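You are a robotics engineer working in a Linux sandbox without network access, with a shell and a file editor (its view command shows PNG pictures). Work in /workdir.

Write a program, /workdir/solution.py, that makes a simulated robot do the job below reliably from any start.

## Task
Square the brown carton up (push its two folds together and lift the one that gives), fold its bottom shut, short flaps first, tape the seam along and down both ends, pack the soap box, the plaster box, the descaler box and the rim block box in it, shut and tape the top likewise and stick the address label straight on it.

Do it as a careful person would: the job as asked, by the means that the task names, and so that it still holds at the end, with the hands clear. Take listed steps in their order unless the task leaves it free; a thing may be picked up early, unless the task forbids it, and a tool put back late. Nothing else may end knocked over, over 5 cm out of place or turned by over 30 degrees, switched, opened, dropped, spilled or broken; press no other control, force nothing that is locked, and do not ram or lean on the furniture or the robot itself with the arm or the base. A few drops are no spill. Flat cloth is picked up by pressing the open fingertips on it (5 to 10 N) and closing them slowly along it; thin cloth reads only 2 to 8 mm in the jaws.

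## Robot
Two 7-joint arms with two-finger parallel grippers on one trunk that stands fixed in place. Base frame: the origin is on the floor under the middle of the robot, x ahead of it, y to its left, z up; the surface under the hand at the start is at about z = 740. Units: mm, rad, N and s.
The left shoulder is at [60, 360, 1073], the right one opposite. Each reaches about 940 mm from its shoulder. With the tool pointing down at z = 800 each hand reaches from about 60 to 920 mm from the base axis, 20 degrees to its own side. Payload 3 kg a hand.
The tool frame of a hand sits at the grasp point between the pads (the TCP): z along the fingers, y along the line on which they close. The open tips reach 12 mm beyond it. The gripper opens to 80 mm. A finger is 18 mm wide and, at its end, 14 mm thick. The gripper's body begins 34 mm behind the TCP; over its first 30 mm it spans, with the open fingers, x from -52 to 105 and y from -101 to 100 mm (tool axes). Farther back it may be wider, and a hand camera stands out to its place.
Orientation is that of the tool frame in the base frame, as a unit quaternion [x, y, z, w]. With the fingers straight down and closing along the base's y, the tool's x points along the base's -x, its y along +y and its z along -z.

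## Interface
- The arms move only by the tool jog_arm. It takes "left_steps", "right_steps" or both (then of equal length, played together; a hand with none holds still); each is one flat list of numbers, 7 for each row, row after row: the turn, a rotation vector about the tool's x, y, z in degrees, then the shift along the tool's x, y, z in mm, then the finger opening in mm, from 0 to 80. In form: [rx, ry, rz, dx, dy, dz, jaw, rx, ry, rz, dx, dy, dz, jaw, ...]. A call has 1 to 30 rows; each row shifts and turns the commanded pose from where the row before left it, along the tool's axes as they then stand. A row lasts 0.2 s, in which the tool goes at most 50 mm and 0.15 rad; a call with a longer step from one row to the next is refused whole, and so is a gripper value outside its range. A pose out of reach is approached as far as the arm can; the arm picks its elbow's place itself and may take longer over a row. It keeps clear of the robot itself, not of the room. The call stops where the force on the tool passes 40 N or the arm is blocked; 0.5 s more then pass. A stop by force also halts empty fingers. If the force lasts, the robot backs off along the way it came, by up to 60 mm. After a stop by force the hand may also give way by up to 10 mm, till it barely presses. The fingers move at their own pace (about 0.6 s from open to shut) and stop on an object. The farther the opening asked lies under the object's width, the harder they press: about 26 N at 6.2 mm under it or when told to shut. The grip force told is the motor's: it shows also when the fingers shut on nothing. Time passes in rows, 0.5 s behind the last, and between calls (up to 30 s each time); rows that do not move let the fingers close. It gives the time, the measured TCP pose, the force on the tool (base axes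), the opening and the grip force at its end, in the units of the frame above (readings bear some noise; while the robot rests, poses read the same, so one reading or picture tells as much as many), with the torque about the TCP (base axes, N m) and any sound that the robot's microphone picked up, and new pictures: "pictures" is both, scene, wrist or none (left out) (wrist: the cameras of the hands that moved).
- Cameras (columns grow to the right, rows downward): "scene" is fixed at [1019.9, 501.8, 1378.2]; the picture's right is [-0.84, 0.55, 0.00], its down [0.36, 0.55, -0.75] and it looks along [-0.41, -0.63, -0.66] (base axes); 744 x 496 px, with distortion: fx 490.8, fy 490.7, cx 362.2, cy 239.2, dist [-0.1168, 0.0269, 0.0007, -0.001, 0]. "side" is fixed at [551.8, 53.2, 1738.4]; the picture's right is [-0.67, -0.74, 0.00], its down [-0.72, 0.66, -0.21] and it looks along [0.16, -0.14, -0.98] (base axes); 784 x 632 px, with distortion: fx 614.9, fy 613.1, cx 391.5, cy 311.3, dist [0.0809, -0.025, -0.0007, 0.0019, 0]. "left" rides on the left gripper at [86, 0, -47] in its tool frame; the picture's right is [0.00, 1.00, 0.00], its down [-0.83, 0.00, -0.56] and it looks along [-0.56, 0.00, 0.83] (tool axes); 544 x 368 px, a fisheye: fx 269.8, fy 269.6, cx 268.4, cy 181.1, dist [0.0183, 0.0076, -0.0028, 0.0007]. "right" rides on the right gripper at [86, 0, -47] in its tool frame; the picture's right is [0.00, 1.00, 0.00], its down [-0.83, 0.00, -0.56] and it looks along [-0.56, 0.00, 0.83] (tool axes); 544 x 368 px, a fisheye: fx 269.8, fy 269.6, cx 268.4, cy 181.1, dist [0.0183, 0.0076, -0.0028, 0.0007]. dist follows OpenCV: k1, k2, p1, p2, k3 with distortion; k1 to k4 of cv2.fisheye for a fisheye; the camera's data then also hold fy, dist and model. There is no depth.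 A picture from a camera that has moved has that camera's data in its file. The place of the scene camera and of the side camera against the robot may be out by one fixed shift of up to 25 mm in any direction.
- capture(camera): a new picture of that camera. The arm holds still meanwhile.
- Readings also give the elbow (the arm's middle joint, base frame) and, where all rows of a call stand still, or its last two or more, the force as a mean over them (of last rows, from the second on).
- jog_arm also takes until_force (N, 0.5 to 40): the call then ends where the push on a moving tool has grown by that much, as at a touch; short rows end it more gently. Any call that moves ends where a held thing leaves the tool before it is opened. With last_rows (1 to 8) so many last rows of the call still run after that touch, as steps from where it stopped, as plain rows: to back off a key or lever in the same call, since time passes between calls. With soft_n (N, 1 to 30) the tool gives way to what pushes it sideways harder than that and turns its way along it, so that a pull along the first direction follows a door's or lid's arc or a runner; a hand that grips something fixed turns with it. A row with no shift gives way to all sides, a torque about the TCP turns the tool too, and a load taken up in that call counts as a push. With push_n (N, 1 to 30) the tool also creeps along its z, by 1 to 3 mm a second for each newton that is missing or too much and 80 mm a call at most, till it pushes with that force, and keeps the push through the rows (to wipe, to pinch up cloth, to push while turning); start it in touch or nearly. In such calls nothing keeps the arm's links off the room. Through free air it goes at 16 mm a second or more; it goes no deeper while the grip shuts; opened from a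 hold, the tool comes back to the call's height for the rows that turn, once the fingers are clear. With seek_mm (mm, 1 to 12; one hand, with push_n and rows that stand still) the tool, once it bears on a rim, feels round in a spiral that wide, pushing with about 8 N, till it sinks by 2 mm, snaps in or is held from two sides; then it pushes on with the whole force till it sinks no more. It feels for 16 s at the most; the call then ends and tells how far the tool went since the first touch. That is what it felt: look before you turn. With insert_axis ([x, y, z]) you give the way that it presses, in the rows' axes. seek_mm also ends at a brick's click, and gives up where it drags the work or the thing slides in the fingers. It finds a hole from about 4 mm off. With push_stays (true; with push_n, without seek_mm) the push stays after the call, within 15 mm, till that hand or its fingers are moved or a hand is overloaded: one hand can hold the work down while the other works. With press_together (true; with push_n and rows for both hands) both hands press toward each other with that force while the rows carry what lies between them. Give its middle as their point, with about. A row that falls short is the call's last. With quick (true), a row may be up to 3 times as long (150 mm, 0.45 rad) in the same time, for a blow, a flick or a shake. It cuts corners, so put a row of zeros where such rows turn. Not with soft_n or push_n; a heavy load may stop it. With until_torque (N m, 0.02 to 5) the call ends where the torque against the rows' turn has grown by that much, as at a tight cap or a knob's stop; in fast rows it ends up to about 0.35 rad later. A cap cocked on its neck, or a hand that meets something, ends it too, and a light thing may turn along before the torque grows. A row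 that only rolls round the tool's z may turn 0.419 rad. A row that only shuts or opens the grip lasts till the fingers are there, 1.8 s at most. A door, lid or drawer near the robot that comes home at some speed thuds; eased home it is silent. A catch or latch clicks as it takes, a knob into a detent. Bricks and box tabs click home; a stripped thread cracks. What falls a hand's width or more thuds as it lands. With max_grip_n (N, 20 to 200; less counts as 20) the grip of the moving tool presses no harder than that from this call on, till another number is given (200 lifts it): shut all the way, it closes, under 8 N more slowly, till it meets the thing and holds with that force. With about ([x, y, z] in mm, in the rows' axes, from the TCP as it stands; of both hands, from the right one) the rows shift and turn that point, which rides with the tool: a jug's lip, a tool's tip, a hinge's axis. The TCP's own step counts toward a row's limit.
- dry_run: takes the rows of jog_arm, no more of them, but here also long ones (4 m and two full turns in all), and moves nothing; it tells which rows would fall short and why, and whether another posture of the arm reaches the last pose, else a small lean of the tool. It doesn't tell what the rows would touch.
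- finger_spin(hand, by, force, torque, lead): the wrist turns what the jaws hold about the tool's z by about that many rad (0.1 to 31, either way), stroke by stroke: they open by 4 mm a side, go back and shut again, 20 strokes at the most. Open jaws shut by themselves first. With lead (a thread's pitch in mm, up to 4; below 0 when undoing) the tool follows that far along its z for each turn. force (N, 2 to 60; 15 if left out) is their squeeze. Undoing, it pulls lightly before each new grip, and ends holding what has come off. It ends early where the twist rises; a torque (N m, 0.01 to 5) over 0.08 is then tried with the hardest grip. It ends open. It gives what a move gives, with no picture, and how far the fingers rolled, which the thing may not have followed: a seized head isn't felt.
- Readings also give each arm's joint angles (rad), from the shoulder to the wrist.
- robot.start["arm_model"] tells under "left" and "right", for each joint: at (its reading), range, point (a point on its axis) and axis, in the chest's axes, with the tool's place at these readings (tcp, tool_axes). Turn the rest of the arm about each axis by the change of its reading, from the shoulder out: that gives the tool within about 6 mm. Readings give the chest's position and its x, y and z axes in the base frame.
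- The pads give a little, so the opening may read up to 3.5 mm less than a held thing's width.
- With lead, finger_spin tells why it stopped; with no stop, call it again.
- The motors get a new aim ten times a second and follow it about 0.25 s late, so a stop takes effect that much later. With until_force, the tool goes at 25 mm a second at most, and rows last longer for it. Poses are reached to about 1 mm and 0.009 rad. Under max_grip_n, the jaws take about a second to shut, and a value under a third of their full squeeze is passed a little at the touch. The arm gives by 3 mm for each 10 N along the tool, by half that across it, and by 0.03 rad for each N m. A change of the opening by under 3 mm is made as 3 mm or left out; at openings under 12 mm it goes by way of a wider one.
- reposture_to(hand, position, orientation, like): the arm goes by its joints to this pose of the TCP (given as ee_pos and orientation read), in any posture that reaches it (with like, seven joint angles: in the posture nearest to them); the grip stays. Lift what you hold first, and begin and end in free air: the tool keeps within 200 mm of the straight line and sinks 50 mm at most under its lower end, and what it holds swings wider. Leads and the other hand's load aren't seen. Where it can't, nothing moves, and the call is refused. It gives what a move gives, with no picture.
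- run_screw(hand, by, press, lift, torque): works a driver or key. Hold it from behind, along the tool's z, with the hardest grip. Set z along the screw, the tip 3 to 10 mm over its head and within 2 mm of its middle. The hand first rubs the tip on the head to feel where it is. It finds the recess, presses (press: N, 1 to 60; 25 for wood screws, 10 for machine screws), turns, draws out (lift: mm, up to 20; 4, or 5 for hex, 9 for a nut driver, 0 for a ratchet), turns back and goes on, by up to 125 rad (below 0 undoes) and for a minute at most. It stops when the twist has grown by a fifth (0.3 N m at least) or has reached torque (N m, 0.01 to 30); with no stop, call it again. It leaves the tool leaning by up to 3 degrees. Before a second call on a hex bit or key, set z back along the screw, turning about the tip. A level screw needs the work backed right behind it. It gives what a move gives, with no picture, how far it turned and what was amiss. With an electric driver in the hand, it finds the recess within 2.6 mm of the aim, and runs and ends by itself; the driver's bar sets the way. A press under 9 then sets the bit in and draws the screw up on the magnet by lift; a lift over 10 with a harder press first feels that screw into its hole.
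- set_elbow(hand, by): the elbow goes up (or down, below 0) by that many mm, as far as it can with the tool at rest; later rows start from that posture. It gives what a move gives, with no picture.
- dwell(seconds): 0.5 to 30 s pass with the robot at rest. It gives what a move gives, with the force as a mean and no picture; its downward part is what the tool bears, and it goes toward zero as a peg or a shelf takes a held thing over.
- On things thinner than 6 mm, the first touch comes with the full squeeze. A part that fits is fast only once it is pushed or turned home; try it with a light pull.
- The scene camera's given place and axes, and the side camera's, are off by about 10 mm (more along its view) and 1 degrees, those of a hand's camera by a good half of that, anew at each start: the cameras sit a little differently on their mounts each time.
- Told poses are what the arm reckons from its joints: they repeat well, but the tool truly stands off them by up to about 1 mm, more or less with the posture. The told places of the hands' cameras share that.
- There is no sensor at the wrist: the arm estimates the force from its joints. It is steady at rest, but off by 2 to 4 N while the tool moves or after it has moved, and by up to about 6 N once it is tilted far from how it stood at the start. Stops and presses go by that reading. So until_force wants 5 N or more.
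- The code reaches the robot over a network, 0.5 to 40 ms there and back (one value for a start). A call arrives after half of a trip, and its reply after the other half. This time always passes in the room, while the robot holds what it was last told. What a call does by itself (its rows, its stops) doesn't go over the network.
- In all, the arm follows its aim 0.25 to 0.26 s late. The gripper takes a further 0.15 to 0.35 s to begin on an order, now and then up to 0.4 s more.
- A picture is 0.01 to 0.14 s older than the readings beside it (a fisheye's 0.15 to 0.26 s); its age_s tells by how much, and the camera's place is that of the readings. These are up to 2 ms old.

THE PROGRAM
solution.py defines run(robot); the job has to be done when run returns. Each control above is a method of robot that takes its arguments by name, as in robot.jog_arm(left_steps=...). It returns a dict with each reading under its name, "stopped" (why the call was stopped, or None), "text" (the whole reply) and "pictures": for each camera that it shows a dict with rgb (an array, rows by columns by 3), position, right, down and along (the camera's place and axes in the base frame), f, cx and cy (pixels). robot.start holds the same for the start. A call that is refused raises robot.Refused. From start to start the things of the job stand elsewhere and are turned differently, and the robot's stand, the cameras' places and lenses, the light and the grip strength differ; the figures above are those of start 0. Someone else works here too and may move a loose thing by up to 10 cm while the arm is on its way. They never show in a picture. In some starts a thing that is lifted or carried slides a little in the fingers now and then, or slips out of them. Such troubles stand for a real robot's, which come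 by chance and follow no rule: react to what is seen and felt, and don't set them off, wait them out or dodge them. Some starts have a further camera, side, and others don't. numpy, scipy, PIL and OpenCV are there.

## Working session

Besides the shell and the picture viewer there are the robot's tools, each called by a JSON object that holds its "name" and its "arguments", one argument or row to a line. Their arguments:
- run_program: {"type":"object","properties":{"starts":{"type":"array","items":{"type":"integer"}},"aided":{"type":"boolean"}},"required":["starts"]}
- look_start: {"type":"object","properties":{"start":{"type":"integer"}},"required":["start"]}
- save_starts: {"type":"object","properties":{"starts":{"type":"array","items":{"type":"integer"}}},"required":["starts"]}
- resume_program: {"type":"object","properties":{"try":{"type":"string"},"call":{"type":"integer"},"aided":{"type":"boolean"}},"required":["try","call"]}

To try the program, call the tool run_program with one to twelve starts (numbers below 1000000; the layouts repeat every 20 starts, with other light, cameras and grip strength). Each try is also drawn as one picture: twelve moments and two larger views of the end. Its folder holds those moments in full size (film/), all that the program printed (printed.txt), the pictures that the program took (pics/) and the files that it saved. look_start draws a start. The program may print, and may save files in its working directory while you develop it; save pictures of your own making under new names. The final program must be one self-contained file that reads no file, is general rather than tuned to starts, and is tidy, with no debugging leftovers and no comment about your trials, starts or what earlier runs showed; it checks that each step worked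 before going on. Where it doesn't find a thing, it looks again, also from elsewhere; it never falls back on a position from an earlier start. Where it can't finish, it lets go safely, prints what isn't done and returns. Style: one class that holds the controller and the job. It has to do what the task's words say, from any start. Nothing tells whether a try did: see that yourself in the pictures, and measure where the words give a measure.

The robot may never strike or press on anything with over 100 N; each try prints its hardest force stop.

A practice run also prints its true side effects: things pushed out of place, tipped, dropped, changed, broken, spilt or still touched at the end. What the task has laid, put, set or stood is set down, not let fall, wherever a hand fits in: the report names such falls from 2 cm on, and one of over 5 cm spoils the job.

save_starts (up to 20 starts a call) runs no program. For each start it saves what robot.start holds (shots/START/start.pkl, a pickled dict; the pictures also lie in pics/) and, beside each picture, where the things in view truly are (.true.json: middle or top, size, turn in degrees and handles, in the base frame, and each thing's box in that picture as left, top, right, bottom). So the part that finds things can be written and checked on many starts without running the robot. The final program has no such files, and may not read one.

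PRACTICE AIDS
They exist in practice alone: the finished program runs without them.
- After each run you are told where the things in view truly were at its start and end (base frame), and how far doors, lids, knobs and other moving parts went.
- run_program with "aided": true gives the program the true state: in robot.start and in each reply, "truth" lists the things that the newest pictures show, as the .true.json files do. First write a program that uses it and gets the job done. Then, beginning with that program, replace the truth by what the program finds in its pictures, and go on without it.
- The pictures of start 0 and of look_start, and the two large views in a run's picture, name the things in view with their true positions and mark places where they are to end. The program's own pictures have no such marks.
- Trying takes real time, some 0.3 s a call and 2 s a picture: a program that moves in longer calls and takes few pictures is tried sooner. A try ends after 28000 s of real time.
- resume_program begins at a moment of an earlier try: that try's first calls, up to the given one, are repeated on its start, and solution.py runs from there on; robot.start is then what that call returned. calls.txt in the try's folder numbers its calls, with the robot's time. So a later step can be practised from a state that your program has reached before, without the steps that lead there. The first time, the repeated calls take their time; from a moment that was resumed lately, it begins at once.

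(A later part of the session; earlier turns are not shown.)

```bash
cd /workdir; cat src/a_geom.py src/b_vision.py
```

```text
"""Erect, tape, pack and label a carton with two arms, seeing through the hand cameras.

Lengths are in mm and angles in degrees.  A pose is (position, rotation matrix, jaw opening).
"""
import math
import re
from contextlib import suppress
from functools import partial
from itertools import combinations, product
from types import SimpleNamespace

import cv2
import numpy as np
from scipy.ndimage import gaussian_filter1d
from scipy.optimize import least_squares
from scipy.spatial.transform import Rotation

X, Y, Z = np.eye(3)
HANDS = ('left', 'right')


def vec(*values):
    return np.array(values, float)


def sin(degrees):
    return math.sin(math.radians(degrees))


def cos(degrees):
    return math.cos(math.radians(degrees))


def norm(v):
    return float(np.linalg.norm(v))


def unit(v):
    return v / np.linalg.norm(v, axis=-1, keepdims=True)


def wrap(degrees, period=360):
    return (degrees + period / 2) % period - period / 2


def from_rotvec(v):
    return cv2.Rodrigues(np.asarray(v, float))[0]


def to_rotvec(matrix):
    return Rotation.from_matrix(matrix).as_rotvec()


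def rot(axis, degrees):
    return from_rotvec(unit(axis) * math.radians(degrees))


def frame(z, x):
    """The rotation with this z axis whose x axis is nearest to x."""
    z = unit(z)
    x = unit(x - z * (x @ z))
    return np.column_stack([x, np.cross(z, x), z])


def moved(pose, shift):
    return (pose[0] + shift, *pose[1:])


DOWN = frame(-Z, -X)


# ---------------------------------------------------------------- hand cameras

def project(view, points):
    """Pixels of points of the room in a fisheye view; those far off its axis land outside."""
    c = (points - view.origin) @ view.axes
    radius = np.hypot(c[..., 0], c[..., 1]) + 1e-9
    t = np.arctan2(radius, c[..., 2])
    t2, k = t * t, view.dist
    bent = np.where(t < 1.4, t * (1 + t2 * (k[0] + t2 * (k[1] + t2 * (k[2] + t2 * k[3])))), 9.0)
    return c[..., :2] * (bent / radius)[..., None] * view.focal + view.centre


def camera_rays(view, pixels):
    """Unit rays through pixels, in the camera's own axes."""
    xy = (pixels - view.centre) / view.focal
    bent = np.linalg.norm(xy, axis=-1, keepdims=True) + 1e-9
    t, k = bent, view.dist
    for _ in range(6):
        t2 = t * t
        t = bent / (1 + t2 * (k[0] + t2 * (k[1] + t2 * (k[2] + t2 * k[3]))))
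    return np.concatenate([xy / bent * np.sin(t), np.cos(t)], axis=-1)


def remount(view, mount):
    """Place a view by its told pose and the error of its camera's mount (turn, then shift)."""
    origin, axes = view.told
    view.origin = origin + axes @ mount[3:]
    view.axes = axes @ from_rotvec(np.radians(mount[:3]))


def make_view(picture, tool, mount):
    u, _, vt = np.linalg.svd(np.column_stack([picture['right'], picture['down'], picture['along']]))
    view = SimpleNamespace(
        told=(vec(*picture['position']), u @ vt), tool=tool, rgb=np.ascontiguousarray(picture['rgb']),
        focal=vec(picture['f'], picture['fy']), centre=vec(picture['cx'], picture['cy']), dist=picture['dist'])
    remount(view, mount)
    view.free = free_pixels(view)
    return view


def free_pixels(view):
    """Mask of the pixels that show neither the camera's own hand nor the rim of its lens."""
    height, width = view.rgb.shape[:2]
    grid = np.stack(np.meshgrid(np.arange(width), np.arange(height)), axis=-1)
    mask = (np.linalg.norm(grid - view.centre, axis=-1) < 1.08 * view.focal[0]).astype(np.uint8)
    position, axes, jaw = view.tool
    half = jaw / 2
    parts = [((-35, 35), (-105, 105), (-60, -30))]
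    for side in (-1, 1):
        parts.append(((-13, 13), (side * (half - 4), side * (half + 19)), (-14, 16)))
        parts.append(((-15, 15), (side * (half + 2), side * (half + 31)), (-40, -6)))
    for part in parts:
        corners = np.array(list(product(part[0], np.linspace(*part[1], 7), part[2])))
        pixels = np.clip(project(view, position + corners @ axes.T), -2000, 2000)
        if part is parts[0]:
            pixels = pixels[corners[:, 2] > -40]
            outline = np.vstack([pixels[7:], [[width * 2, height * 2], [-width, height * 2]]])
            cv2.fillPoly(mask, [outline.astype(np.int32)], 0)
        else:
            cv2.fillConvexPoly(mask, cv2.convexHull(pixels.astype(np.int32)), 0)
    mask[:2] = mask[-2:] = mask[:, :2] = mask[:, -2:] = 0
    return mask


def features(view):
    grey = cv2.cvtColor(view.rgb, cv2.COLOR_RGB2GRAY)
    found, codes = cv2.SIFT_create(contrastThreshold=0.01, edgeThreshold=8).detectAndCompute(grey, view.free)
    rays = camera_rays(view, np.array([point.pt for point in found]) - 0.25)
    return rays, np.sqrt(codes / codes.sum(axis=1, keepdims=True))


def matched_rays(views):
    """For each pair of views, the rays to the details that both of them show."""
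    found = [features(view) for view in views]
    pairs = []
    for i, j in combinations(range(len(views)), 2):
        (rays_i, codes_i), (rays_j, codes_j) = found[i], found[j]
        planes = unit(np.cross(rays_i @ views[i].axes.T, views[j].origin - views[i].origin))
        likeness = np.where(np.abs(planes @ views[j].axes @ rays_j.T) < 0.08, codes_i @ codes_j.T, 0)
        best = np.argsort(-likeness, axis=1)[:, :2]
        rows = np.arange(len(best))
        apart = np.sqrt(np.maximum(2 - 2 * likeness[rows[:, None], best], 0))
        sure = (apart[:, 0] < np.minimum(0.5, 0.75 * apart[:, 1])) & (likeness.argmax(axis=0)[best[:, 0]] == rows)
        pairs.append((views[i], views[j], rays_i[sure], rays_j[best[sure, 0]]))
    return pairs


def find_mount(views):
    """The mount error that makes the views of one camera agree, and how many details then do."""
    pairs = matched_rays(views)

    def misfit(mount):
        for view in views:
            remount(view, mount)
        errors = []
        for first, second, rays_1, rays_2 in pairs:
            rays_1, rays_2 = rays_1 @ first.axes.T, rays_2 @ second.axes.T
            base = second.origin - first.origin
            plane_1, plane_2 = np.cross(rays_1, base), np.cross(rays_2, base)
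            scale = first.focal[0] / np.sqrt((plane_1 ** 2 + plane_2 ** 2).sum(axis=1))
            errors.append(scale * (plane_1 * rays_2).sum(axis=1))
        return np.concatenate(errors + [mount[:3], mount[3:] / 15])

    mount = np.zeros(6)
    for pixels in (4, 1.5, 0.5):
        mount = least_squares(misfit, mount, loss='cauchy', f_scale=pixels, x_scale=[1, 1, 1, 6, 6, 6]).x
    return mount, int((np.abs(misfit(mount)) < 1).sum())


# ---------------------------------------------------------------- colours and edges

# Hues as log(red / green) and log(blue / green) against the table's, and how far off they may be.
HUES = {'brown': (0.38, -0.49, 24), 'red': (1.0, -0.2, 22), 'purple': (0.6, 0.21, 26), 'green': (-0.29, -0.44, 35),
        'blue': (-0.25, 0.29, 35), 'yellow': (0.27, -0.95, 15), 'red or orange': (0.65, -0.5, 55)}


def ramp(value, none, full):
    return np.clip((value - none) / (full - none), 0, 1)


def lookup(image, pixels):
    """Values of an image at pixels of any shape, zero outside it."""
    flat = pixels.reshape(-1, pixels.shape[-2], 2).astype(np.float32)
    return cv2.remap(image, flat, None, cv2.INTER_LINEAR).reshape(pixels.shape[:-1] + image.shape[2:])


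def log_colours(view):
    """Two hue channels and the brightness."""
    red, green, blue = cv2.split(np.log(cv2.GaussianBlur(view.rgb.astype(np.float32), (0, 0), 0.7) + 8))
    return cv2.merge([red - green, blue - green, (red + green + blue) / 3])


def table_colour(views, table):
    """The commonest colour in the table's plane."""
    grid = np.stack(np.meshgrid(np.arange(580, 1000, 10), np.arange(-650, 400, 10), [table]), axis=-1)[:, :, 0]
    pixels = [project(view, grid) for view in views]
    colours = np.vstack([lookup(log_colours(view), at)[lookup(view.free, at) > 0] for view, at in zip(views, pixels)])
    counts, us, vs = np.histogram2d(colours[:, 0], colours[:, 1], bins=100, range=((-1, 1), (-1, 1)))
    i, j = np.unravel_index(cv2.GaussianBlur(counts, (0, 0), 1).argmax(), counts.shape)
    return np.median(colours[np.hypot(colours[:, 0] - us[i], colours[:, 1] - vs[j]) < 0.08], axis=0)


def develop(view, ground):
    """Add the colours against the table's, and the edges (by twice their angle), to a view."""
    view.colours = log_colours(view) - np.float32(ground)
    weighted = view.colours * np.float32([1.5, 1.5, 1])
    gx, gy = cv2.Sobel(weighted, -1, 1, 0, scale=1 / 8), cv2.Sobel(weighted, -1, 0, 1, scale=1 / 8)
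    xx, xy, yy = (gx * gx).sum(axis=2), (gx * gy).sum(axis=2), (gy * gy).sum(axis=2)
    strongest = cv2.dilate(xx + yy, np.ones((5, 5), np.uint8)) + 0.025 ** 2
    view.edges = cv2.merge([(xx - yy) / strongest, 2 * xy / strongest]) * view.free[..., None]
    view.tints = {}


def tint(view, colour):
    """How surely each pixel has this colour, from 0 to 1."""
    if colour not in view.tints:
        u, v, light = cv2.split(view.colours)
        if colour == 'white':
            sure = ramp(light, -0.15, 0.2) * ramp(np.hypot(u - 0.15, v + 0.12), 0.17, 0.1)
        else:
            u0, v0, spread = HUES[colour]
            along = (u * u0 + v * v0) / (u0 * u0 + v0 * v0)
            off = np.abs(np.degrees(np.arctan2(u * v0 - v * u0, u * u0 + v * v0)))
            sure = ramp(along, 0.58 if colour == 'brown' else 0.4, 0.8) * ramp(off, spread, 0.6 * spread)
        view.tints[colour] = sure.astype(np.float32)
    return view.tints[colour]


def seen_share(views, images, points):
    """For each point the mean of the images over the views that show it, and the number of these."""
    total, count = 0, 0
    for view, image in zip(views, images):
        pixels = project(view, points)
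        shown = lookup(view.free, pixels) > 0
        total, count = total + shown * lookup(image, pixels), count + shown
    return total / np.maximum(count, 1), count


# ---------------------------------------------------------------- fitting solid models to views
# A model turns a vector of parameters into parts: (shape, position, axes).

def block(size, tinted=True, spacing=9):
    half = np.array(size, float) / 2
    points, tangents = [], []
    for axis in np.flatnonzero(half > 3):
        count = math.ceil(2 * half[axis] / spacing)
        for step, first, second in product((np.arange(count) + 0.5) / count * 2 - 1, (-1, 1), (-1, 1)):
            points.append(np.insert([float(first), second], axis, step) * half)
            tangents.append(np.eye(3)[axis])
    return SimpleNamespace(points=np.array(points), tangents=np.array(tangents), tinted=tinted,
                           normals=np.vstack([np.eye(3), -np.eye(3)]), offsets=np.r_[half, half])


def cylinder(radius, height, tinted=True):
    turn = np.linspace(0, 2 * np.pi, 40, endpoint=False)
    out = np.column_stack([np.cos(turn), np.sin(turn), 0 * turn])
    return SimpleNamespace(points=np.vstack([radius * out + side * height / 2 * Z for side in (1, -1)]),
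                           tangents=np.tile(np.cross(Z, out), (2, 1)), tinted=tinted,
                           normals=np.vstack([out, Z, -Z]), offsets=np.r_[[radius] * 40, height / 2, height / 2])


def first_hit(parts, origin, rays):
    """How far each ray goes before it meets a part, and whether that part has the model's colour."""
    distance, tinted = np.full(len(rays), np.inf), np.zeros(len(rays))
    for shape, position, axes in parts:
        normals = shape.normals @ axes.T
        speed = rays @ normals.T + 1e-12
        reach = (shape.offsets - normals @ (origin - position)) / speed
        enter = np.where(speed < 0, reach, -np.inf).max(axis=1)
        hit = (enter > 0) & (enter < np.where(speed > 0, reach, np.inf).min(axis=1)) & (enter < distance)
        distance[hit], tinted[hit] = enter[hit], shape.tinted
    return distance, tinted


def edge_points(parts):
    return np.vstack([position + shape.points @ axes.T for shape, position, axes in parts])


def visible_edges(parts, view):
    """The edge points that a view shows: numbers, pixels, normals, and the side that the colour is on."""
    points = edge_points(parts)
    pixels = project(view, points)
    along = project(view, points + np.vstack([shape.tangents @ axes.T for shape, _, axes in parts])) - pixels
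    away = np.linalg.norm(points - view.origin, axis=1)
    shown = np.flatnonzero((lookup(view.free, pixels) > 0) & (np.linalg.norm(along, axis=1) * away > 60))
    distance, _ = first_hit(parts, view.origin, unit(points[shown] - view.origin))
    shown = shown[distance > away[shown] - 0.7]
    normals = unit(along[shown][:, ::-1] * [1, -1])
    sides = [first_hit(parts, view.origin, camera_rays(view, pixels[shown] + step * normals) @ view.axes.T)[1]
             for step in (1.2, -1.2)]
    return shown, pixels[shown], normals, sides[0] - sides[1]


def evidence(view, colour, pixels, normals, sides, offsets):
    """How much the picture looks like the model's edge, at these offsets across each edge point."""
    across = pixels[:, None] + normals[:, None] * offsets[:, None]
    doubled = np.column_stack([normals[:, 0] ** 2 - normals[:, 1] ** 2, 2 * normals[:, 0] * normals[:, 1]])
    edge = np.maximum((lookup(view.edges, across) * doubled[:, None]).sum(axis=2), 0)
    image, step = tint(view, colour), 2.5 * normals[:, None]
    change = sides[:, None] * (lookup(image, across + step) - lookup(image, across - step))
    return edge * np.where(sides[:, None] == 0, 0.5, 0.4 + 1.6 * np.maximum(change, 0))


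def judge(model, params, views, colour):
    """The net support for a model's edges, and the share of its outline that is really there."""
    support, outline = 0, []
    parts = model(params)
    for view in views:
        _, pixels, normals, sides = visible_edges(parts, view)
        if len(pixels):
            found = evidence(view, colour, pixels, normals, sides, np.linspace(-1.5, 1.5, 5)).max(axis=1)
            support += (found - np.where(sides == 0, 0.15, 0.6)).sum()
            outline += list(found[sides != 0] > 0.6)
    return support, sum(outline) / (len(outline) + 5)


def refine(model, params, span, views, colour):
    """The best parameters within about this span, with the model's motion taken as linear."""
    parts = model(params)
    free = np.flatnonzero(span)
    nudged = np.array([edge_points(model(params + 0.1 * span * np.eye(len(span))[i])) for i in free])
    seen = [(view, *visible_edges(parts, view)) for view in views]
    seen = [entry for entry in seen if len(entry[1])]
    if not seen:
        return params
    slopes = np.hstack([10 * ((project(view, nudged[:, shown]) - pixels) * normals).sum(axis=2)
                        for view, shown, pixels, normals, _ in seen])
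    reach = np.clip(2 * np.percentile(np.linalg.norm(slopes, axis=0), 90), 4, 70)
    offsets = np.linspace(-reach, reach, 161)
    profiles = np.vstack([evidence(view, colour, *edges, offsets) for view, _, *edges in seen])
    profiles = gaussian_filter1d(profiles, 4, axis=1)
    profiles[:, [0, -1]] = 0
    profiles /= profiles.max(axis=1).mean() + 1e-6
    rows, random = np.arange(len(profiles)), np.random.default_rng(0)
    trials = random.uniform(-1, 1, (1500, len(free))) * random.uniform(0, 1, (1500, 1)) ** 0.3
    for width in (0.2, 0.12, 0.07, 0.04, 0.02, 0):
        columns = np.clip(np.rint(80 + trials @ slopes * (80 / reach)), 0, 160).astype(int)
        order = np.argsort((trials ** 2).sum(axis=1) - profiles[rows, columns].sum(axis=1))
        best = trials[order[:12]]
        changed = random.random((360, len(free))) < max(0.5, 1 / len(free))
        trials = np.vstack([best, np.repeat(best, 30, axis=0) + changed * random.normal(0, width, changed.shape)])
    result = params.copy()
    result[free] += best.mean(axis=0) * span[free]
    return result


def fit(model, guess, span, views, colour, scan=()):
    """Fit a model to views from a guess; gives its parameters and the share of its outline found.

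    The parameters named in scan move few edges, and are also tried one by one over their whole span.
    """
    params, span = np.array(guess, float), np.array(span, float)
    for scale in (1, 0.4, 0.15, 0.08):
        params = refine(model, params, span * scale, views, colour)
        for i in scan if scale == 0.15 else ():
            values = np.r_[params[i], guess[i] + np.arange(-span[i], span[i] + 1, 2.5)]
            trials = np.where(np.arange(len(span)) == i, values[:, None], params)
            params = max(trials, key=lambda p: judge(model, p, views, colour)[0])
    return params, judge(model, params, views, colour)[1]


def spot(views, colour, size, height, area):
    """Where a level rectangle of this colour lies in an area (x, x, y, y): x, y and the long side's heading."""
    xs, ys = np.arange(area[0], area[1], 4.0), np.arange(area[2], area[3], 4.0)
    grid = np.stack(np.meshgrid(xs, ys, [height], indexing='ij'), axis=-1)[:, :, 0]
    share, _ = seen_share(views, [tint(view, colour) for view in views], grid)
    steps = 4.0 * np.arange(-int(math.hypot(*size) / 8 + 4), int(math.hypot(*size) / 8 + 4) + 1)
    best = (-1, None)
    for heading in range(0, 180, 6):
        long = np.abs(steps[:, None] * cos(heading) + steps * sin(heading)) - size[0] / 2
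        short = np.abs(steps * cos(heading) - steps[:, None] * sin(heading)) - size[1] / 2
        outside = np.maximum(long, short)
        inner, rim = outside <= 0, (outside > 0) & (outside < 14)
        score = cv2.filter2D(share.astype(np.float32), -1, inner / inner.sum() - 0.7 * rim / rim.sum(),
                             borderType=cv2.BORDER_CONSTANT)
        i, j = np.unravel_index(score.argmax(), score.shape)
        if score[i, j] > best[0]:
            best = (score[i, j], vec(xs[i], ys[j], heading))
    return best[1] if best[0] > 0.2 else None


# ---------------------------------------------------------------- the things of the job

LENGTH, WIDTH, HEIGHT, FLAP, BOARD = 240, 170, 101, 86, 3.5
BOXES = {'rim block box': ('yellow', (88, 50, 32)), 'descaler box': ('blue', (80, 48, 34)),
         'plaster box': ('green', (90, 52, 26)), 'soap box': ('purple', (85, 54, 30))}
FLAP_STAGES = (0, 0, 0, 0), (0, 65, 0, 65), (0, 88, 40, 88), (42, 88, 35, 88), (90, 90, 90, 90)
LABEL, PINCH, FEEDER_HEIGHT = (114, 76, 1), 17, 75
GUN_HEIGHT, GUN_GRASP, ROLLER = 29, vec(43, 0, -3), vec(230, -34.5, 0)
GUN_STANCES = (GUN_HEIGHT, np.eye(3)), (18, rot(Y, -7) @ rot(X, 90)), (32, rot(Y, -20) @ rot(X, -90))
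GUN_COLOUR, GUN_HAND = 'red or orange', rot(Y, -15) @ DOWN

WALLS = [block((side, BOARD, HEIGHT)) for side in (LENGTH, WIDTH)]
FLAPS = [block((side, BOARD, FLAP)) for side in (LENGTH - 6, WIDTH - 6)]
HANDLE, STRIP = block((127.5, 20.6, 30), spacing=6), block((103, 1, 48), spacing=3)
ROLL, HUB, WHEEL = cylinder(53.5, 48), cylinder(36.5, 49.5), cylinder(12, 48)
SHEET, FEEDER = block((LABEL[1], 1, LABEL[0]), spacing=5), block((144, 120, FEEDER_HEIGHT + 2))
PALM, CAMERA, FINGER = block((62, 202, 70)), block((160, 50, 80)), block((18, 16, 46))
WRIST, FOREARM = cylinder(52, 120), cylinder(46, 150)


def carton_parts(centre, axes, corner, upper, lower):
    """Walls and flaps round the third axis; corner is 90 when square.

    The flaps are folded in by the angles given, in the order right, far, left, near.
    """
    along, across, up = axes.T
    slant = cos(corner) * along + sin(corner) * across
    folds = [centre + s * LENGTH / 2 * along + t * WIDTH / 2 * slant for s, t in ((-1, -1), (1, -1), (1, 1), (-1, 1))]
    parts = []
    for i, run in enumerate((along, slant, -along, -slant)):
        inward = np.cross(up, run)
        middle = (folds[i] + folds[(i + 1) % 4]) / 2 - BOARD / 2 * inward
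        parts.append((WALLS[i % 2], middle, np.column_stack([run, inward, up])))
        for end, angle in ((1, upper[i]), (-1, lower[i])):
            out = end * cos(angle) * up + sin(angle) * inward
            hinge = middle + end * (HEIGHT / 2 - BOARD * (i % 2)) * up
            parts.append((FLAPS[i % 2], hinge + FLAP / 2 * out, np.column_stack([run, np.cross(out, run), out])))
    return parts


def lying_model(table):
    """The carton lying on a long wall: that wall's x, y and heading, and the angle of its corner."""
    def model(p):
        along = rot(Z, p[2]) @ X
        centre = vec(p[0], p[1], table + BOARD) + WIDTH / 2 * (cos(p[3]) * along + sin(p[3]) * Z)
        return carton_parts(centre, np.column_stack([along, Z, np.cross(along, Z)]), p[3], [0] * 4, [0] * 4)
    return model


def standing_model(rim, lower):
    """The carton standing on end: x, y, heading, the angle of its corner and its upper flaps' angles."""
    def model(p):
        return carton_parts(vec(p[0], p[1], rim - HEIGHT / 2), rot(Z, p[2]), p[3], p[4:8], [lower] * 4)
    return model


def level_model(size, z):
    """A block that lies level with its middle at this height: x, y and heading."""
    shape = block(size, spacing=5)
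    return lambda p: [(shape, vec(p[0], p[1], z), rot(Z, p[2]))]


def gun_parts(position, axes):
    """The tape gun, from the middle of its handle: x to the nose, y to the roll, z along the roll's axis."""
    roll = position + axes @ vec(124, 25.6, 0)
    return [(HANDLE, position, axes), (ROLL, roll, axes), (HUB, roll, axes), (WHEEL, position + axes @ ROLLER, axes),
            (STRIP, position + axes @ vec(195, 5, 0), axes @ rot(Z, -62))]


def resting_gun(table, height, turn):
    """The tape gun on the table, flat or on an edge: its handle's x, y and heading."""
    return lambda p: gun_parts(vec(p[0], p[1], table + height), rot(Z, p[2]) @ turn)


def gap(first, second):
    """About how far two lists of parts are apart; below zero where they overlap."""
    return min((((points - position) @ axes) @ shape.normals.T - shape.offsets).max(axis=1).min()
               for points, parts in ((edge_points(first), second), (edge_points(second), first))
               for shape, position, axes in parts)
```

```bash
cd /workdir; cat src/c_motion.py src/g_pack.py
```

```text
def touching(point, axes, jaw, corner=0.0):
    """The pose that brings the finger tips, at this offset along the tool's x, to a point."""
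    return point - axes @ vec(corner, 0, TIP), axes, jaw


def pressing(point, axes):
    """The pose that brings the lowest edge of the shut fingers to a point."""
    return touching(point - axes @ (vec(9, 14, 0) * np.sign(np.round(-axes[2], 1))), axes, 0)


def looking(x, y, z, yaw=0, pitch=0, roll=0):
    return vec(x, y, z), rot(Z, yaw) @ rot(Y, -pitch) @ rot(X, roll) @ DOWN, 80


def tipping(way, height):
    """How the top of a thing this high moves, near its front edge, while it tips over this way."""
    top = height * Z - 7 * way
    return [rot(np.cross(Z, way), angle) @ top - top for angle in (12, 24, 36, 48)]


def left_arm_room(pose, others):
    """How much the left arm has to spare at a pose, in reach and in room beside these other parts."""
    position, axes, jaw = pose
    places = ((PALM, (0, 0, -69)), (CAMERA, (28, 0, -74)), (WRIST, (0, 0, -170)),
              (FINGER, (0, jaw / 2 + 8, -11)), (FINGER, (0, -jaw / 2 - 8, -11)))
    parts = [(shape, position + axes @ offset, axes) for shape, offset in places]
    flange = position - 207 * axes[:, 2]
    link = frame(axes[:, 2], flange - SHOULDER['left'])
    joint = flange - 88 * link[:, 0]
    parts.append((FOREARM, joint + 30 * link[:, 1], link @ rot(X, 90)))
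    return min(WRIST_REACH - norm(joint - SHOULDER['left']), gap(parts, others))


def riding_flaps(half, rest, last):
    """Shift, height and opening of a hand whose fingers take two opposite flaps down without sliding.

    The flaps' folds are at -half and half, and they stand at the angles rest.
    """
    tracks = []
    for start in rest:
        radius = min(FLAP - 1, (half - 40 + BOARD * cos(start)) / sin(start))
        angles = np.radians(np.linspace(90, min(start, 89), 20))
        sines, cosines = np.sin(angles), np.cos(angles)
        tracks.append((radius * cosines + BOARD * sines, radius * sines - BOARD * cosines))
    top = max(heights[-1] for heights, _ in tracks)
    for height in np.linspace(top + 12, last, int(top / 4) + 5):
        first, second = (np.interp(height + 2, *track) for track in tracks)
        yield (first - second) / 2, height, float(np.clip(2 * half - first - second, 22, 80))


TIP = 12
SHOULDER, WRIST_REACH = {'left': vec(60, 360, 1073), 'right': vec(60, -360, 1073)}, 706
WORK_PLACE = vec(680, -183, -19)
LEANING = [rot(Z, way) @ rot(Y, -lean) @ rot(Z, spin - way) @ DOWN
           for lean, way, spin in product((15, 25), range(0, -121, -15), range(-150, 31, 15))]
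HOME = {'left': vec(600, 90, 320), 'right': vec(600, -420, 320)}
POSTURE = {'left': (0.35, 0.2, 0.15, 1.9, 0, 1, 0.5), 'right': (-0.05, 0.2, -0.05, 1.9, 0, 1, -0.1)}


class CartonJob:
    """The two arms, their cameras and the steps of the job; a step that fails raises RuntimeError."""

    def __init__(self, robot):
        self.robot = robot
        self.reply = robot.start
        self.aim = {hand: self.pose(hand) for hand in HANDS}
        self.mount = {hand: np.zeros(6) for hand in HANDS}
        self.ground = {}
        self.heard = []
        self.table = 740.0
        self.lying = None
        self.carton = None
        self.rim = None
        self.lower_flaps = 0
        self.gun_place = None
        self.gun_hold = None
        self.taped = False
        self.label = None
        self.taken_from = None
        self.carried = None
        self.packed = {}

    # ------------------------------------------------------------ moving

    def pose(self, hand):
        axes = Rotation.from_quat(self.reply[hand + '_orientation']).as_matrix()
        return vec(*self.reply[hand + '_ee_pos']), axes, float(np.clip(self.reply[hand + '_gripper_width'], 0, 80))

    def force(self, hand):
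        return vec(*self.reply[hand + '_ft_force'])

    def move(self, left=None, right=None, step=40, turn=7.5, **options):
        """Take the hands through poses together, by at most step and turn a row.

        What a pose leaves out stays as it is.  Tells whether the end was reached; only a move with
        until_force may stop early.
        """
        routes = {hand: route if isinstance(route, list) else [route]
                  for hand, route in zip(HANDS, (left, right)) if route is not None}
        paths = {hand: [self.aim[hand]] for hand in routes}
        for leg in range(max(map(len, routes.values()))):
            legs = {}
            for hand, route in routes.items():
                start, given = paths[hand][-1], route[min(leg, len(route) - 1)]
                end = [old if new is None else new for old, new in zip(start, (*given, None, None, None))]
                legs[hand] = start, end[0] - start[0], to_rotvec(start[1].T @ end[1]), end[2]
            count = math.ceil(max(max(norm(shift) / step, math.degrees(norm(twist)) / turn, 1)
                                  for _, shift, twist, _ in legs.values()) - 1e-6)
            for hand, (start, shift, twist, jaw) in legs.items():
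                paths[hand] += [(start[0] + part * shift, start[1] @ from_rotvec(part * twist), jaw)
                                for part in np.arange(1, count + 1) / count]
        rows = len(next(iter(paths.values()))) - 1
        return all(self.play({hand: path[first:first + 31] for hand, path in paths.items()}, options)
                   for first in range(0, rows, 30))

    def play(self, paths, options):
        steps = {}
        for hand, path in paths.items():
            rows = [np.r_[np.degrees(to_rotvec(a[1].T @ b[1])), a[1].T @ (b[0] - a[0]), b[2]]
                    for a, b in zip(path, path[1:])]
            steps[hand + '_steps'] = np.concatenate(rows).tolist()
        self.reply = self.robot.jog_arm(**steps, **options)
        text, stopped = self.reply['text'], self.reply['stopped']
        self.heard += [line for line in text.splitlines() if line.startswith('heard')]
        short = re.search(r'out of reach.*?row (\d+).*?short by ([\d.]+) mm and ([\d.]+) rad', text)
        for hand, path in paths.items():
            self.aim[hand] = (*self.pose(hand)[:2], path[-1][2]) if short or stopped else path[-1]
        if stopped and 'until_force' not in options:
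            raise RuntimeError(stopped)
        if short and (float(short[2]) > 10 or float(short[3]) > 0.08):
            raise RuntimeError('a pose was out of reach')
        left_over = {hand: path[int(short[1]) + 1:] for hand, path in paths.items()} if short and not stopped else {}
        return self.move(**left_over, **options) if any(left_over.values()) else not stopped

    def wait(self, hand, rows, jaw=None, **options):
        self.move(**{hand: [(None, None, jaw)] * rows}, **options)

    def shut(self, hand, width, newtons):
        """Shut a hand gently on a thing of this width, and tell whether that is then between the fingers."""
        for jaw in (width + 5, width + 1.5, 0):
            if not self.move(**{hand: [(None, None, jaw)] * 5}, until_force=40, max_grip_n=newtons):
                self.wait(hand, 5, jaw)
        return abs(self.pose(hand)[2] - width + 1) < 5

    def holds(self, hand):
        return self.aim[hand][2] == 0 and self.pose(hand)[2] > 10

    def trim(self, *hands):
        """In free air: let the next move make up for how far these hands stand off their aim."""
        for hand in hands:
            (position, axes, _), (aimed, aimed_axes, jaw) = self.pose(hand), self.aim[hand]
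            twist = from_rotvec(0.7 * to_rotvec(aimed_axes.T @ axes))
            self.aim[hand] = aimed + 0.8 * (position - aimed), aimed_axes @ twist, jaw

    def let_down(self, hand, route):
        """Take a hand slowly into a narrow place."""
        if not self.move(**{hand: route}, step=5, until_force=14):
            raise RuntimeError('the %s hand stopped on its way down' % hand)

    def stroke(self, hand, pose, shifts):
        """Press the shut fingers on a thing whose top is at this pose, and take that through these shifts."""
        self.move(**{hand: [moved(pose, 200 * Z)] * 5}, max_grip_n=200)
        self.let_down(hand, moved(pose, 65 * Z))
        self.trim(hand)
        self.let_down(hand, moved(pose, 10 * Z))
        self.move(**{hand: moved(pose, -8 * Z)}, step=2, until_force=6)
        touch = moved(self.aim[hand], -Z)
        self.move(**{hand: [touch] + [moved(touch, shift) for shift in shifts]}, step=5)
        self.move(**{hand: [moved(self.aim[hand], height * Z) for height in (20, 220)]})

    def rest(self, *hands):
        """Bring hands, which must have a free way, to their places over the table, with the elbows up."""
        poses = {hand: (HOME[hand] + self.table * Z, DOWN, 80) for hand in hands}
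        self.move(**poses)
        for hand, (position, axes, _) in poses.items():
            if np.abs(vec(*self.reply[hand + '_joint angles']) - POSTURE[hand]).max() > 0.4:
                self.reply = self.robot.reposture_to(hand=hand, position=position.tolist(), like=list(POSTURE[hand]),
                                                     orientation=Rotation.from_matrix(axes).as_quat().tolist())
                self.aim[hand] = (*self.pose(hand)[:2], 80)
        self.trim(*hands)

    # ------------------------------------------------------------ seeing

    def look(self, *hands):
        self.move(**{hand: self.aim[hand] for hand in hands}, pictures='wrist')
        views = [make_view(self.reply['pictures'][hand], self.pose(hand), self.mount[hand]) for hand in hands]
        for hand, view in zip(hands, views):
            if hand in self.ground:
                develop(view, self.ground[hand])
        return views

    def survey(self):
        """Look over the table from all sides, which tells how the cameras sit and how they show colours."""
        self.rest(*HANDS)
        views = {hand: [] for hand in HANDS}
        for left, right in (((560, 120, 1000, 0, 0), (560, -400, 1000, 0, 0)),
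                            ((640, 260, 980, -55, -5), (660, -200, 980, -55, -5)),
                            ((700, 130, 1010, 0, -28), (700, -400, 1010, 0, -28)),
                            ((640, 20, 980, 50, 0), (640, -560, 980, 55, 0)),
                            ((640, 100, 900, 0, 22), (660, -400, 900, 0, 22)),
                            ((600, 100, 960, -20, 0, -25), (620, -420, 960, 20, 0, 25))):
            self.move(looking(*left), looking(*right))
            for hand, view in zip(HANDS, self.look(*HANDS)):
                views[hand].append(view)
        for hand in HANDS:
            self.mount[hand], agreeing = find_mount(views[hand])
            if agreeing < 60:
                raise RuntimeError('the pictures of the %s hand do not agree' % hand)
            self.ground[hand] = table_colour(views[hand], self.table)
        self.rest(*HANDS)

    # ------------------------------------------------------------ packing

    def find_level(self, views, colour, stances):
        """A thing that lies level in one of these ways (size, top): its x, y, heading and size, or None."""
        best, least = None, 0.45
        for size, top in stances:
            guess = spot(views, colour, size[:2], top, (520, 1030, -160, 460)) if least < 0.75 else None
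            if guess is not None:
                found, share = fit(level_model(size, top - size[2] / 2), guess, (14, 14, 10), views, colour)
                if share > least:
                    best, least = np.r_[found, size], share + 0.05
        return best

    def look_round(self, name):
        """Find the label and the boxes that are not packed, looking further while the one named is missing."""
        things = {key: (colour, [(size, self.table + size[2]) for size in ((a, b, c), (a, c, b), (b, c, a))])
                  for key, (colour, (a, b, c)) in BOXES.items() if key not in self.packed}
        things['label'] = 'white', [(LABEL, self.table + FEEDER_HEIGHT)]
        for places in (((700, 110, 0, -6), (690, 210, -35, -6)), ((600, 100, 0, -25), (740, 20, 30, -10)),
                       ((620, 300, 0, -20), (760, 240, -20, 0))):
            views = []
            for x, y, yaw, pitch in places:
                self.move(looking(x, y, self.table + 260, yaw, pitch))
                views += self.look('left')
            found = {key: self.find_level(views, *thing) for key, thing in things.items()}
            if found['label'] is not None and abs(wrap(found['label'][2], 180)) < 60:
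                self.label = np.r_[found['label'][:2], wrap(found['label'][2], 180)]
            if found[name] is not None and self.label is not None:
                return {key: box for key, box in found.items() if key in BOXES and box is not None}
        raise RuntimeError('the %s is not to be seen' % name)

    def box_parts(self, box):
        return level_model(box[3:], self.table + box[5] / 2)(box)

    def obstacles(self, boxes):
        axes = rot(Z, self.label[2])
        parts = [(FEEDER, vec(*self.label[:2], self.table + FEEDER_HEIGHT / 2) + 14 * axes[:, 0], axes)]
        parts += standing_model(self.rim, self.lower_flaps)(self.carton)
        return parts + [part for box in boxes for part in self.box_parts(box)]

    def over_box(self, box, up, jaw=None):
        """The left hand's pose for taking a box by its long sides, the camera to the left."""
        left = rot(Z, 90 + wrap(box[2] - 90, 180)) @ X
        axes = rot(np.cross(left, Z), -4) @ frame(-Z, left)
        return vec(*box[:2], self.table + box[5] - 5 + up), axes, box[4] + 20 if jaw is None else jaw

    def stroke_box(self, point, shifts, others):
        """Take a point of a box's top through these shifts, leaning so as to keep clear of the other things."""
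        def room(pose):
            return min(20, *(left_arm_room(moved(pose, shift), others) for shift in [0, *shifts]))

        self.note('leaning', max(room(pressing(point, axes)) for axes in LEANING))
        self.stroke('left', max((pressing(point, axes) for axes in LEANING), key=room), shifts)

    def drag_box(self, box, others):
        """Press the shut fingers on a box and slide it to the nearest spot where it can be taken."""
        def free(shift, spare):
            places = [box + part * np.r_[shift, 0, 0, 0] for part in np.linspace(0, 1, 6)]
            if places[-1][0] < 630 or left_arm_room(self.over_box(places[-1], 0), others) < spare:
                return False
            gaps = [gap(self.box_parts(place), others) for place in places]
            return min(gaps) >= min(8, gaps[0])

        shifts = [reach * rot(Z, turn) @ X for reach in range(20, 200, 15) for turn in range(0, 360, 20)]
        shift = next((shift for spare in (14, 5) for shift in shifts if free(shift, spare)), None)
        if shift is None:
            raise RuntimeError('there is no room to take a box')
        self.stroke_box(vec(*box[:2], self.table + box[5]), [shift], others)

    def topple_box(self, box, others):
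        """Tip a box that has fallen on a side or an end flat again, to where it has more room."""
        def room(way):
            fallen = np.r_[box[:2] + way[:2] * (box[4] + box[5] + 20) / 2, box[2:4], box[5] + 20, box[4]]
            return min(15, fallen[0] - 600, gap(self.box_parts(fallen), others))

        way = max((rot(Z, 180 + wrap(box[2] + 90, 180) + turn) @ X for turn in (0, 180)), key=room)
        self.stroke_box(vec(*box[:2], self.table + box[5]) + (box[4] / 2 - 7) * way, tipping(way, box[5]), others)

    def take_box(self, name):
        colour, size = BOXES[name]
        for _ in range(5):
            boxes = self.look_round(name)
            self.move((None, rot(Z, -45) @ DOWN))
            box = boxes.pop(name)
            others = self.obstacles(boxes.values())
            self.note('room', name, left_arm_room(self.over_box(box, 0), others))
            if box[5] > size[2]:
                self.topple_box(box, others)
            elif left_arm_room(self.over_box(box, 0), others) < 2:
                self.drag_box(box, others)
            else:
                break
        else:
            raise RuntimeError('the %s does not come to lie clear' % name)
        self.move(self.over_box(box, 220))
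        self.let_down('left', self.over_box(box, 65))
        self.trim('left')
        close, share = fit(level_model(size, self.table + size[2] / 2), box[:3], (8, 8, 5), self.look('left'), colour)
        if share < 0.45 or norm(close - box[:3]) > 8:
            raise RuntimeError('the %s is no longer there' % name)
        box[:3] = close
        self.let_down('left', self.over_box(box, 0))
        self.taken_from = self.over_box(box, 0)
        if not self.shut('left', size[1], 20):
            raise RuntimeError('the %s is not between the fingers' % name)
        self.move([self.over_box(box, 20, 0), self.over_box(box, 215, 0)], step=25)

    def inside(self, x, z, jaw, tilt=0, lean=4):
        """The left hand's pose in the open carton, with its body and its camera clear of the walls."""
        centre, along, left = self.place()
        return (vec(*centre[:2], self.table + z) + x * along - 27 * left,
                rot(left, tilt) @ rot(along, -lean) @ frame(-Z, left), jaw)

    def see_inside(self, name, floor, xs):
        """How far along the carton a box lies on a floor of this height, near one of these places; else None."""
        colour, size = BOXES[name]
        self.move(self.inside(0, 235, 80), self.watching(), step=30)
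        views = self.look(*HANDS)
        self.locate(views, 15)
        centre, along, left = self.place()
        model = level_model(size, self.table + floor + size[2] / 2)
        guesses = [(*(centre + x * along - 27 * left)[:2], self.carton[2] + 90) for x in xs]
        fits = [fit(model, guess, (12, 12, 10), views[:1], colour) for guess in guesses]
        found, share = max(fits, key=lambda entry: entry[1])
        self.note('packed', name, (vec(*found[:2], 0) - centre) @ np.column_stack([along, left]), share)
        return (vec(*found[:2], 0) - centre) @ along if share > 0.35 else None

    def watching(self):
        return looking(560, -400, self.table + 300, 45)

    def put_in(self, name, x, floor):
        """Set a box down in the carton, this far along it; one that has slipped in there is taken up again."""
        def lower(along, jaw):
            self.let_down('left', [self.inside(0, 150, jaw), self.inside(along, z + 22, jaw, tilt)])
            self.move(self.inside(along, z, jaw, tilt), step=3, until_force=10)
            if self.pose('left')[0][2] > self.table + z + 9:
                raise RuntimeError('the hand does not go down to the place of the %s' % name)

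        _, width, height = BOXES[name][1]
        tilt = 4 if x == 0 and floor + height < 47 else 0
        z = max(floor + height - 5, 42 - 130 * sin(tilt))
        fallen = self.see_inside(name, floor, (x - 20, x, x + 20)) if self.carried == name else None
        if fallen is None:
            self.move(right=self.watching())
            self.take_box(name)
            self.carried = name
        else:
            lower(np.clip(fallen, -18, 18), 76)
            if not self.shut('left', width, 20):
                raise RuntimeError('the %s is not between the fingers' % name)
            self.move([moved(self.aim['left'], 22 * Z), self.inside(0, 150, 0)], step=15)
        self.move(self.inside(0, 245, 0), step=25)
        self.locate(self.look('right'), 15)
        self.move(self.inside(0, 245, 0), step=15)
        lower(x, 0)
        self.wait('left', 4, width + 14)
        self.packed[name] = floor
        self.move([moved(self.aim['left'], 22 * Z), self.inside(0, 150, None), self.inside(0, 235, None)], step=20)

    def pack_at_end(self, name):
        """Put a box in, then reach down behind it and spread the fingers, which slides it to the far end."""
        if name not in self.packed:
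            self.put_in(name, 18, 2 * BOARD)
        for _ in range(3):
            x = self.see_inside(name, 2 * BOARD, (15, 40, 65, 90))
            if x is None:
                break
            if x > 72:
                return
            self.move([self.inside(0, 150, 0), self.inside(-23, 64, 0, 10, 6)], step=15, max_grip_n=200)
            if self.move(self.inside(-23, 43, 0, 10, 6), step=4, until_force=8):
                self.move([self.inside(-20, 43, 40, 10, 6), self.inside(-12, 45, 80, 5)]
                          + [self.inside(10, 45, 80)] * 2 + [self.inside(0, 50, 50)], step=4)
            self.move([self.inside(0, 150, None), self.inside(0, 235, None)], step=20)
        raise RuntimeError('the %s does not lie at the end of the carton' % name)

    def pack_on_pile(self, name):
        """Put a box on the pile in the middle, where the short flaps pass on both sides of it."""
        if name not in self.packed:
            self.put_in(name, 0, BOARD + sum(BOXES[below][1][2] for below in list(self.packed)[1:]))
        if self.see_inside(name, self.packed[name], (0,)) is None:
            raise RuntimeError('the %s does not lie on the pile' % name)

    def slide_out(self):
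        """Push the packed carton out by its near end, being too heavy to be slid that way by its sides."""
        def pushing(x, z):
            return touching(vec(*centre[:2], self.table + z) + (x - LENGTH / 2 - BOARD) * along - 10 * left,
                            frame(along - 0.6 * Z, -Z), 80, -9)

        centre, along, left = self.place()
        way = self.misplacement()[0]
        self.rest('right')
        if way > 8:
            self.move([self.inside(0, 270, 80), (vec(470, 60, self.table + 270), DOWN), pushing(-60, 200),
                       pushing(-25, 50)])
            self.move(pushing(way, 50), step=5)
            self.move([pushing(way - 30, 50), pushing(way - 70, 230)], step=20)
            self.carton[:2] += way * along[:2]
        self.rest('left')
        self.review()
        self.straighten()
```

```bash
cd /workdir; ls runs | tail -30; sed -n 405,432p runs/095_start209/calls.txt | cut -c1-220; cat dev.py
```

```text
091_start104
091_start106
091_start107
091_start108
092_start103
093_start103
094_start103
095_start200
095_start201
095_start202
095_start203
095_start204
095_start205
095_start206
095_start207
095_start208
095_start209
096_start200
096_start201
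096_start203
096_start206
096_start209
097_start200
098_start200
099_start200
100_start200
101_start200
102_start201
103_start209
104_start209
405 875.5 s jog_arm
406 876.2 s jog_arm
407 877.7 s jog_arm
408 878.4 s jog_arm
409 882.0 s jog_arm
410 882.7 s jog_arm
411 884.9 s jog_arm
412 887.2 s jog_arm
413 892.7 s jog_arm
414 894.6 s jog_arm
415 895.3 s jog_arm
416 899.7 s jog_arm
417 905.4 s jog_arm
418 906.7 s jog_arm
419 911.2 s jog_arm
420 912.6 s jog_arm
421 913.3 s jog_arm
422 915.5 s jog_arm
423 917.6 s jog_arm
424 918.7 s jog_arm
425 919.8 s jog_arm
426 921.9 s jog_arm
427 923.0 s jog_arm
428 924.1 s jog_arm
429 926.2 s jog_arm
430 927.4 s jog_arm
431 928.3 s jog_arm
432 929.6 s jog_arm


# ======================= development harness (not part of the final file)
import sys, pickle, traceback
from PIL import Image, ImageDraw
LOG = open('log.txt', 'w'); TRUTH = {}; NOW = {'n': 0, 'k': 0}
def log(*a): print(*a, file=LOG, flush=True)
def fm(v, n=0): return ','.join(f'{x:.{n}f}' for x in np.ravel(v))
def caller():
    f = sys._getframe(2)
    while f.f_code.co_name in ('play', 'move', 'move_both', '<genexpr>', '<listcomp>', 'wait', 'look', 'call', 'fit'): f = f.f_back
    return f'{f.f_code.co_name}:{f.f_lineno}'
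def truth_line():
    T = {n: t for n, (t, k) in TRUTH.items() if k >= NOW['n'] - 1}
    k = lambda n: n[0].replace('b', 'k') + {'wall': 'W', 'bottom': 'B', 'top': 'T'}[n.split()[1]]
    s = ' '.join(sorted((f"{k(n)}{a['now']:.0f}" for n, a in T.items() if 'now' in a), key=lambda x: x[1] + x[0]))
    if 'carton' in T:
        c = T['carton']; s += f" fw={fm(c['centre'])}/{c['yaw']:.0f}/{c['tilt']}"
        if 'back wall' in T: s += ' c=' + fm((vec(*c['centre']) + T['back wall']['centre'])[:2] / 2, 1)
    return s
class Proxy:
    def __init__(s, robot): s.r = robot; s.start = robot.start; s.Refused = robot.Refused; s.job = None
    def __getattr__(s, name):
        def call(**k):
            r = getattr(s.r, name)(**k); NOW['n'] += 1
            if k.get('pictures') and DEV.get('side') and s.start.get('truth') is not None:
                r['truth'] = (r.get('truth') or []) + (s.r.capture(camera='side' if 'side' in s.start['pictures'] else 'scene').get('truth') or []); NOW['n'] += 1
            for t in r.get('truth') or []: TRUTH[t['name'].replace('brown carton ', '').replace('brown ', '')] = (t, NOW['n'])
            if 'clock' not in r or 'left_ee_pos' not in r: return r
            t = f"[{NOW['n']}] {r['clock']:.0f}s {caller()}" + (' STOP:' + r['stopped'][:110] if r['stopped'] else '')
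            for h in HANDS:
                if h + '_steps' in k or k.get('hand') == h:
                    t += f" |{h[0]} {fm(r[h + '_ee_pos'])} F{fm(r[h + '_ft_force'])} w{r[h + '_gripper_width']:.0f} q{fm(r[h + '_joint angles'], 1)}"
            extra = [l for l in r['text'].split('\n') if l and not l.startswith(('clock', 'left_', 'right_', 'left joints', 'right joints', 'chest', 'truth', 'stops so far', 'stopped'))]
            log(t + (' ! ' + ' | '.join(extra)[:200] if extra else '') + ' TR ' + truth_line())
            return r
        return call
real_fit = fit
def fit(model, guess, span, views, colour, scan=()):
    p, q = real_fit(model, guess, span, views, colour, scan); NOW['k'] += 1
    if not caller().startswith(('review', 'find_gun')): log(f"  FIT{NOW['k']} {caller()} {colour} {fm(p, 1)} q{q:.2f} from {fm(guess)}", *[f"{n}={fm(t['centre'])}/{t['yaw']}" for n, (t, k) in TRUTH.items() if k >= NOW['n'] - 1 and n in {'blue': ['descaler box'], 'green': ['plaster box'], 'yellow': ['rim block box'], 'purple': ['soap box'], 'red or orange': ['red tape gun'], 'white': ['address label']}.get(colour, [])], 'TR ' + truth_line() if colour == 'brown' else '')
    for i, v in enumerate(views[-3:] if sys._getframe(1).f_code.co_name not in ('review', '<listcomp>', 'find_gun') else []):
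        im = Image.fromarray(v.rgb); d = ImageDraw.Draw(im); _, px, n, sd = visible_edges(model(p), v)
        for a, s in zip(px, sd): d.point(tuple(a + .5), fill=(255, 0, 0) if s else (0, 255, 255))
        im.save(f"fit{NOW['k']:03d}_{i}.png")
    pickle.dump((guess, span, colour, [{k: x for k, x in vars(v).items() if k not in ('colours', 'edges', 'tints')} | {'ground': (log_colours(v) - v.colours)[0, 0]} for v in views]), open(f"fit{NOW['k']:03d}.pkl", 'wb'))
    return p, q
CartonJob.note = lambda s, *a: log('  NOTE', *[x if isinstance(x, str) else fm(x, 1) for x in a])
def gun_truth(job):
    if not DEV.get("side"): return
    for t in job.robot.r.capture(camera='scene').get('truth') or []:
        if t['name'] == 'red tape gun':
            p, R, _ = job.pose('right'); c, h = R.T @ (vec(*t['centre']) - p), R.T @ (vec(*t['handles'][0]) - p)
            log('  NOTE gun in tool: centre', fm(c, 1), 'handle', fm(h, 1), 'pitch', fm(math.degrees(math.atan2(c[2] - h[2], h[0] - c[0])), 1), 'yaw', t['yaw'], 'tilt', t['tilt'])
    NOW['n'] += 1
def run(robot):
    job = CartonJob(Proxy(robot)); states = {}; first = 0
    if 'state' in DEV:
        first, NOW['n'], state = pickle.loads(DEV['state']); vars(job).update(state); job.reply = robot.start
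    for i, (name, step, tries) in list(enumerate(job.steps()))[first:DEV.get('end', 99)]:
        log('==', i, name)
        try:
            if not job.attempt(step, min(tries, DEV.get('tries', 9))): raise RuntimeError('gave up')
        except Exception as e:
            log('FAILED', traceback.format_exc()[-700:] if not isinstance(e, RuntimeError) else e)
            break
        states[i + 1] = (i + 1, NOW['n'], pickle.loads(pickle.dumps({k: v for k, v in vars(job).items() if k not in ('robot', 'reply')})))
        pickle.dump(states, open('states.pkl', 'wb')); log('== done; resume step', i + 1, 'at call', NOW['n'])
    if 'after' in globals(): after(job)
    job.robot.capture(camera='scene')
```

```bash
cd /workdir; cat > solution.py <<'EOF'
import numpy as np
def run(robot):
    print(robot.start['left_ee_pos'], robot.start['left_orientation'], robot.start['left_gripper_width'])
    for cam in ('left','scene'):
        r=robot.capture(camera=cam)
        for t in r.get('truth') or []:
            if t['name'] in ('address label',): print(cam,t['centre'],t['yaw'],t['tilt'],t.get('size'))
EOF
```

```text
(no output)
```

{"name": "resume_program", "arguments": {
  "try": "095_start209",
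  "call": 417,
  "aided": true
}}

```text
start 209: the program ran to its end; ended at 905 s after 2 calls; force stops 0; side effects: supplies label is still touched; picture: runs/105_start209/film.png
truly, at the start (base frame, mm): brown carton middle [760.0, -165.0, 742.0], turned -90.0 degrees; soap box middle [770.0, 40.0, 755.0], turned -87.0 degrees; brown carton inside top [715.0, -165.0, 828.0], turned -90.0 degrees; plaster box middle [770.0, 165.0, 753.0], turned -94.0 degrees; descaler box middle [675.0, 40.0, 757.0], turned -92.0 degrees; rim block box middle [675.0, 165.0, 756.0], turned -85.0 degrees; address label middle [895.0, 70.0, 815.0], turned -90.0 degrees; brown carton back bottom flap middle [666.0, -335.0, 752.0], turned to 0.0 degrees (shut 90.0, open 0.0); brown carton right bottom flap middle [670.0, -370.0, 745.0], turned to -0.0 degrees (shut 90.0, open 0.0); brown carton front bottom flap middle [666.0, -165.0, 742.0], turned to 0.0 degrees (shut 90.0, open 0.0); brown carton left bottom flap middle [670.0, -130.0, 749.0], turned to 0.0 degrees (shut 90.0, open 0.0); brown carton back wall middle [760.0, -335.0, 752.0], turned to 178.0 degrees (shut 90.0, open 0.0); brown carton right wall middle [760.0, -370.0, 745.0], turned to 2.0 degrees (shut 90.0, open 0.0); brown carton left wall middle [760.0, -130.0, 749.0], turned to 2.0 degrees (shut 90.0, open 0.0); brown carton back top flap middle [854.0, -335.0, 752.0], turned to 0.0 degrees (shut 90.0, open 0.0); brown carton right top flap middle [850.0, -370.0, 745.0], turned to -0.0 degrees (shut 90.0, open 0.0)
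truly, at the end (base frame, mm): brown carton middle [703.0, -99.0, 792.0], turned -19.0 degrees; address label middle [696.0, -142.0, 865.0], turned -109.0 degrees; brown carton front top flap middle [689.0, -140.0, 843.0], turned to 90.3 degrees (shut 90.0, open 0.0); brown carton left top flap middle [601.0, -155.0, 839.0], turned to 90.0 degrees (shut 90.0, open 0.0); brown carton back top flap middle [662.0, -223.0, 843.0], turned to 90.2 degrees (shut 90.0, open 0.0); brown carton right top flap middle [749.0, -208.0, 839.0], turned to 90.0 degrees (shut 90.0, open 0.0); brown carton left wall middle [560.0, -141.0, 792.0], turned to 89.4 degrees (shut 90.0, open 0.0); brown carton back wall middle [647.0, -264.0, 792.0], turned to 90.6 degrees (shut 90.0, open 0.0); brown carton right wall middle [790.0, -222.0, 792.0], turned to 89.4 degrees (shut 90.0, open 0.0); label feeder middle [922.0, 70.0, 777.0], turned -90.0 degrees; red tape gun middle [794.0, -590.0, 769.0], turned 9.0 degrees
truly, parts that move: brown carton back bottom flap turns from 90 (shut) to 0 (open) degrees: 0 at the start, 0 to 0 on the way, 0 at the end; brown carton right bottom flap turns from 90 (shut) to 0 (open) degrees: -0 at the start, -0 to -0 on the way, -0 at the end; brown carton front bottom flap turns from 90 (shut) to 0 (open) degrees: 0 at the start, 0 to 90 on the way, 90 at the end; brown carton left bottom flap turns from 90 (shut) to 0 (open) degrees: 0 at the start, 0 to 0 on the way, 0 at the end; brown carton back wall turns from 90 (shut) to 0 (open) degrees: 178 at the start, 90.6 to 178 on the way, 90.6 at the end; brown carton right wall turns from 90 (shut) to 0 (open) degrees: 2 at the start, 2 to 89.4 on the way, 89.4 at the end; brown carton left wall turns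 from 90 (shut) to 0 (open) degrees: 2 at the start, 2 to 89.4 on the way, 89.4 at the end; brown carton back top flap turns from 90 (shut) to 0 (open) degrees: 0 at the start, 0 to 90.2 on the way, 90.2 at the end
[657.0, -126.2, 878.1] [0.789, 0.556, 0.149, 0.214] 0.3
left [697.0, -142.0, 863.0] -109.0 38 [76.0, 114.0, 0.0]
scene [696.0, -142.0, 865.0] -109.0 42 [76.0, 114.0, 0.0]
```

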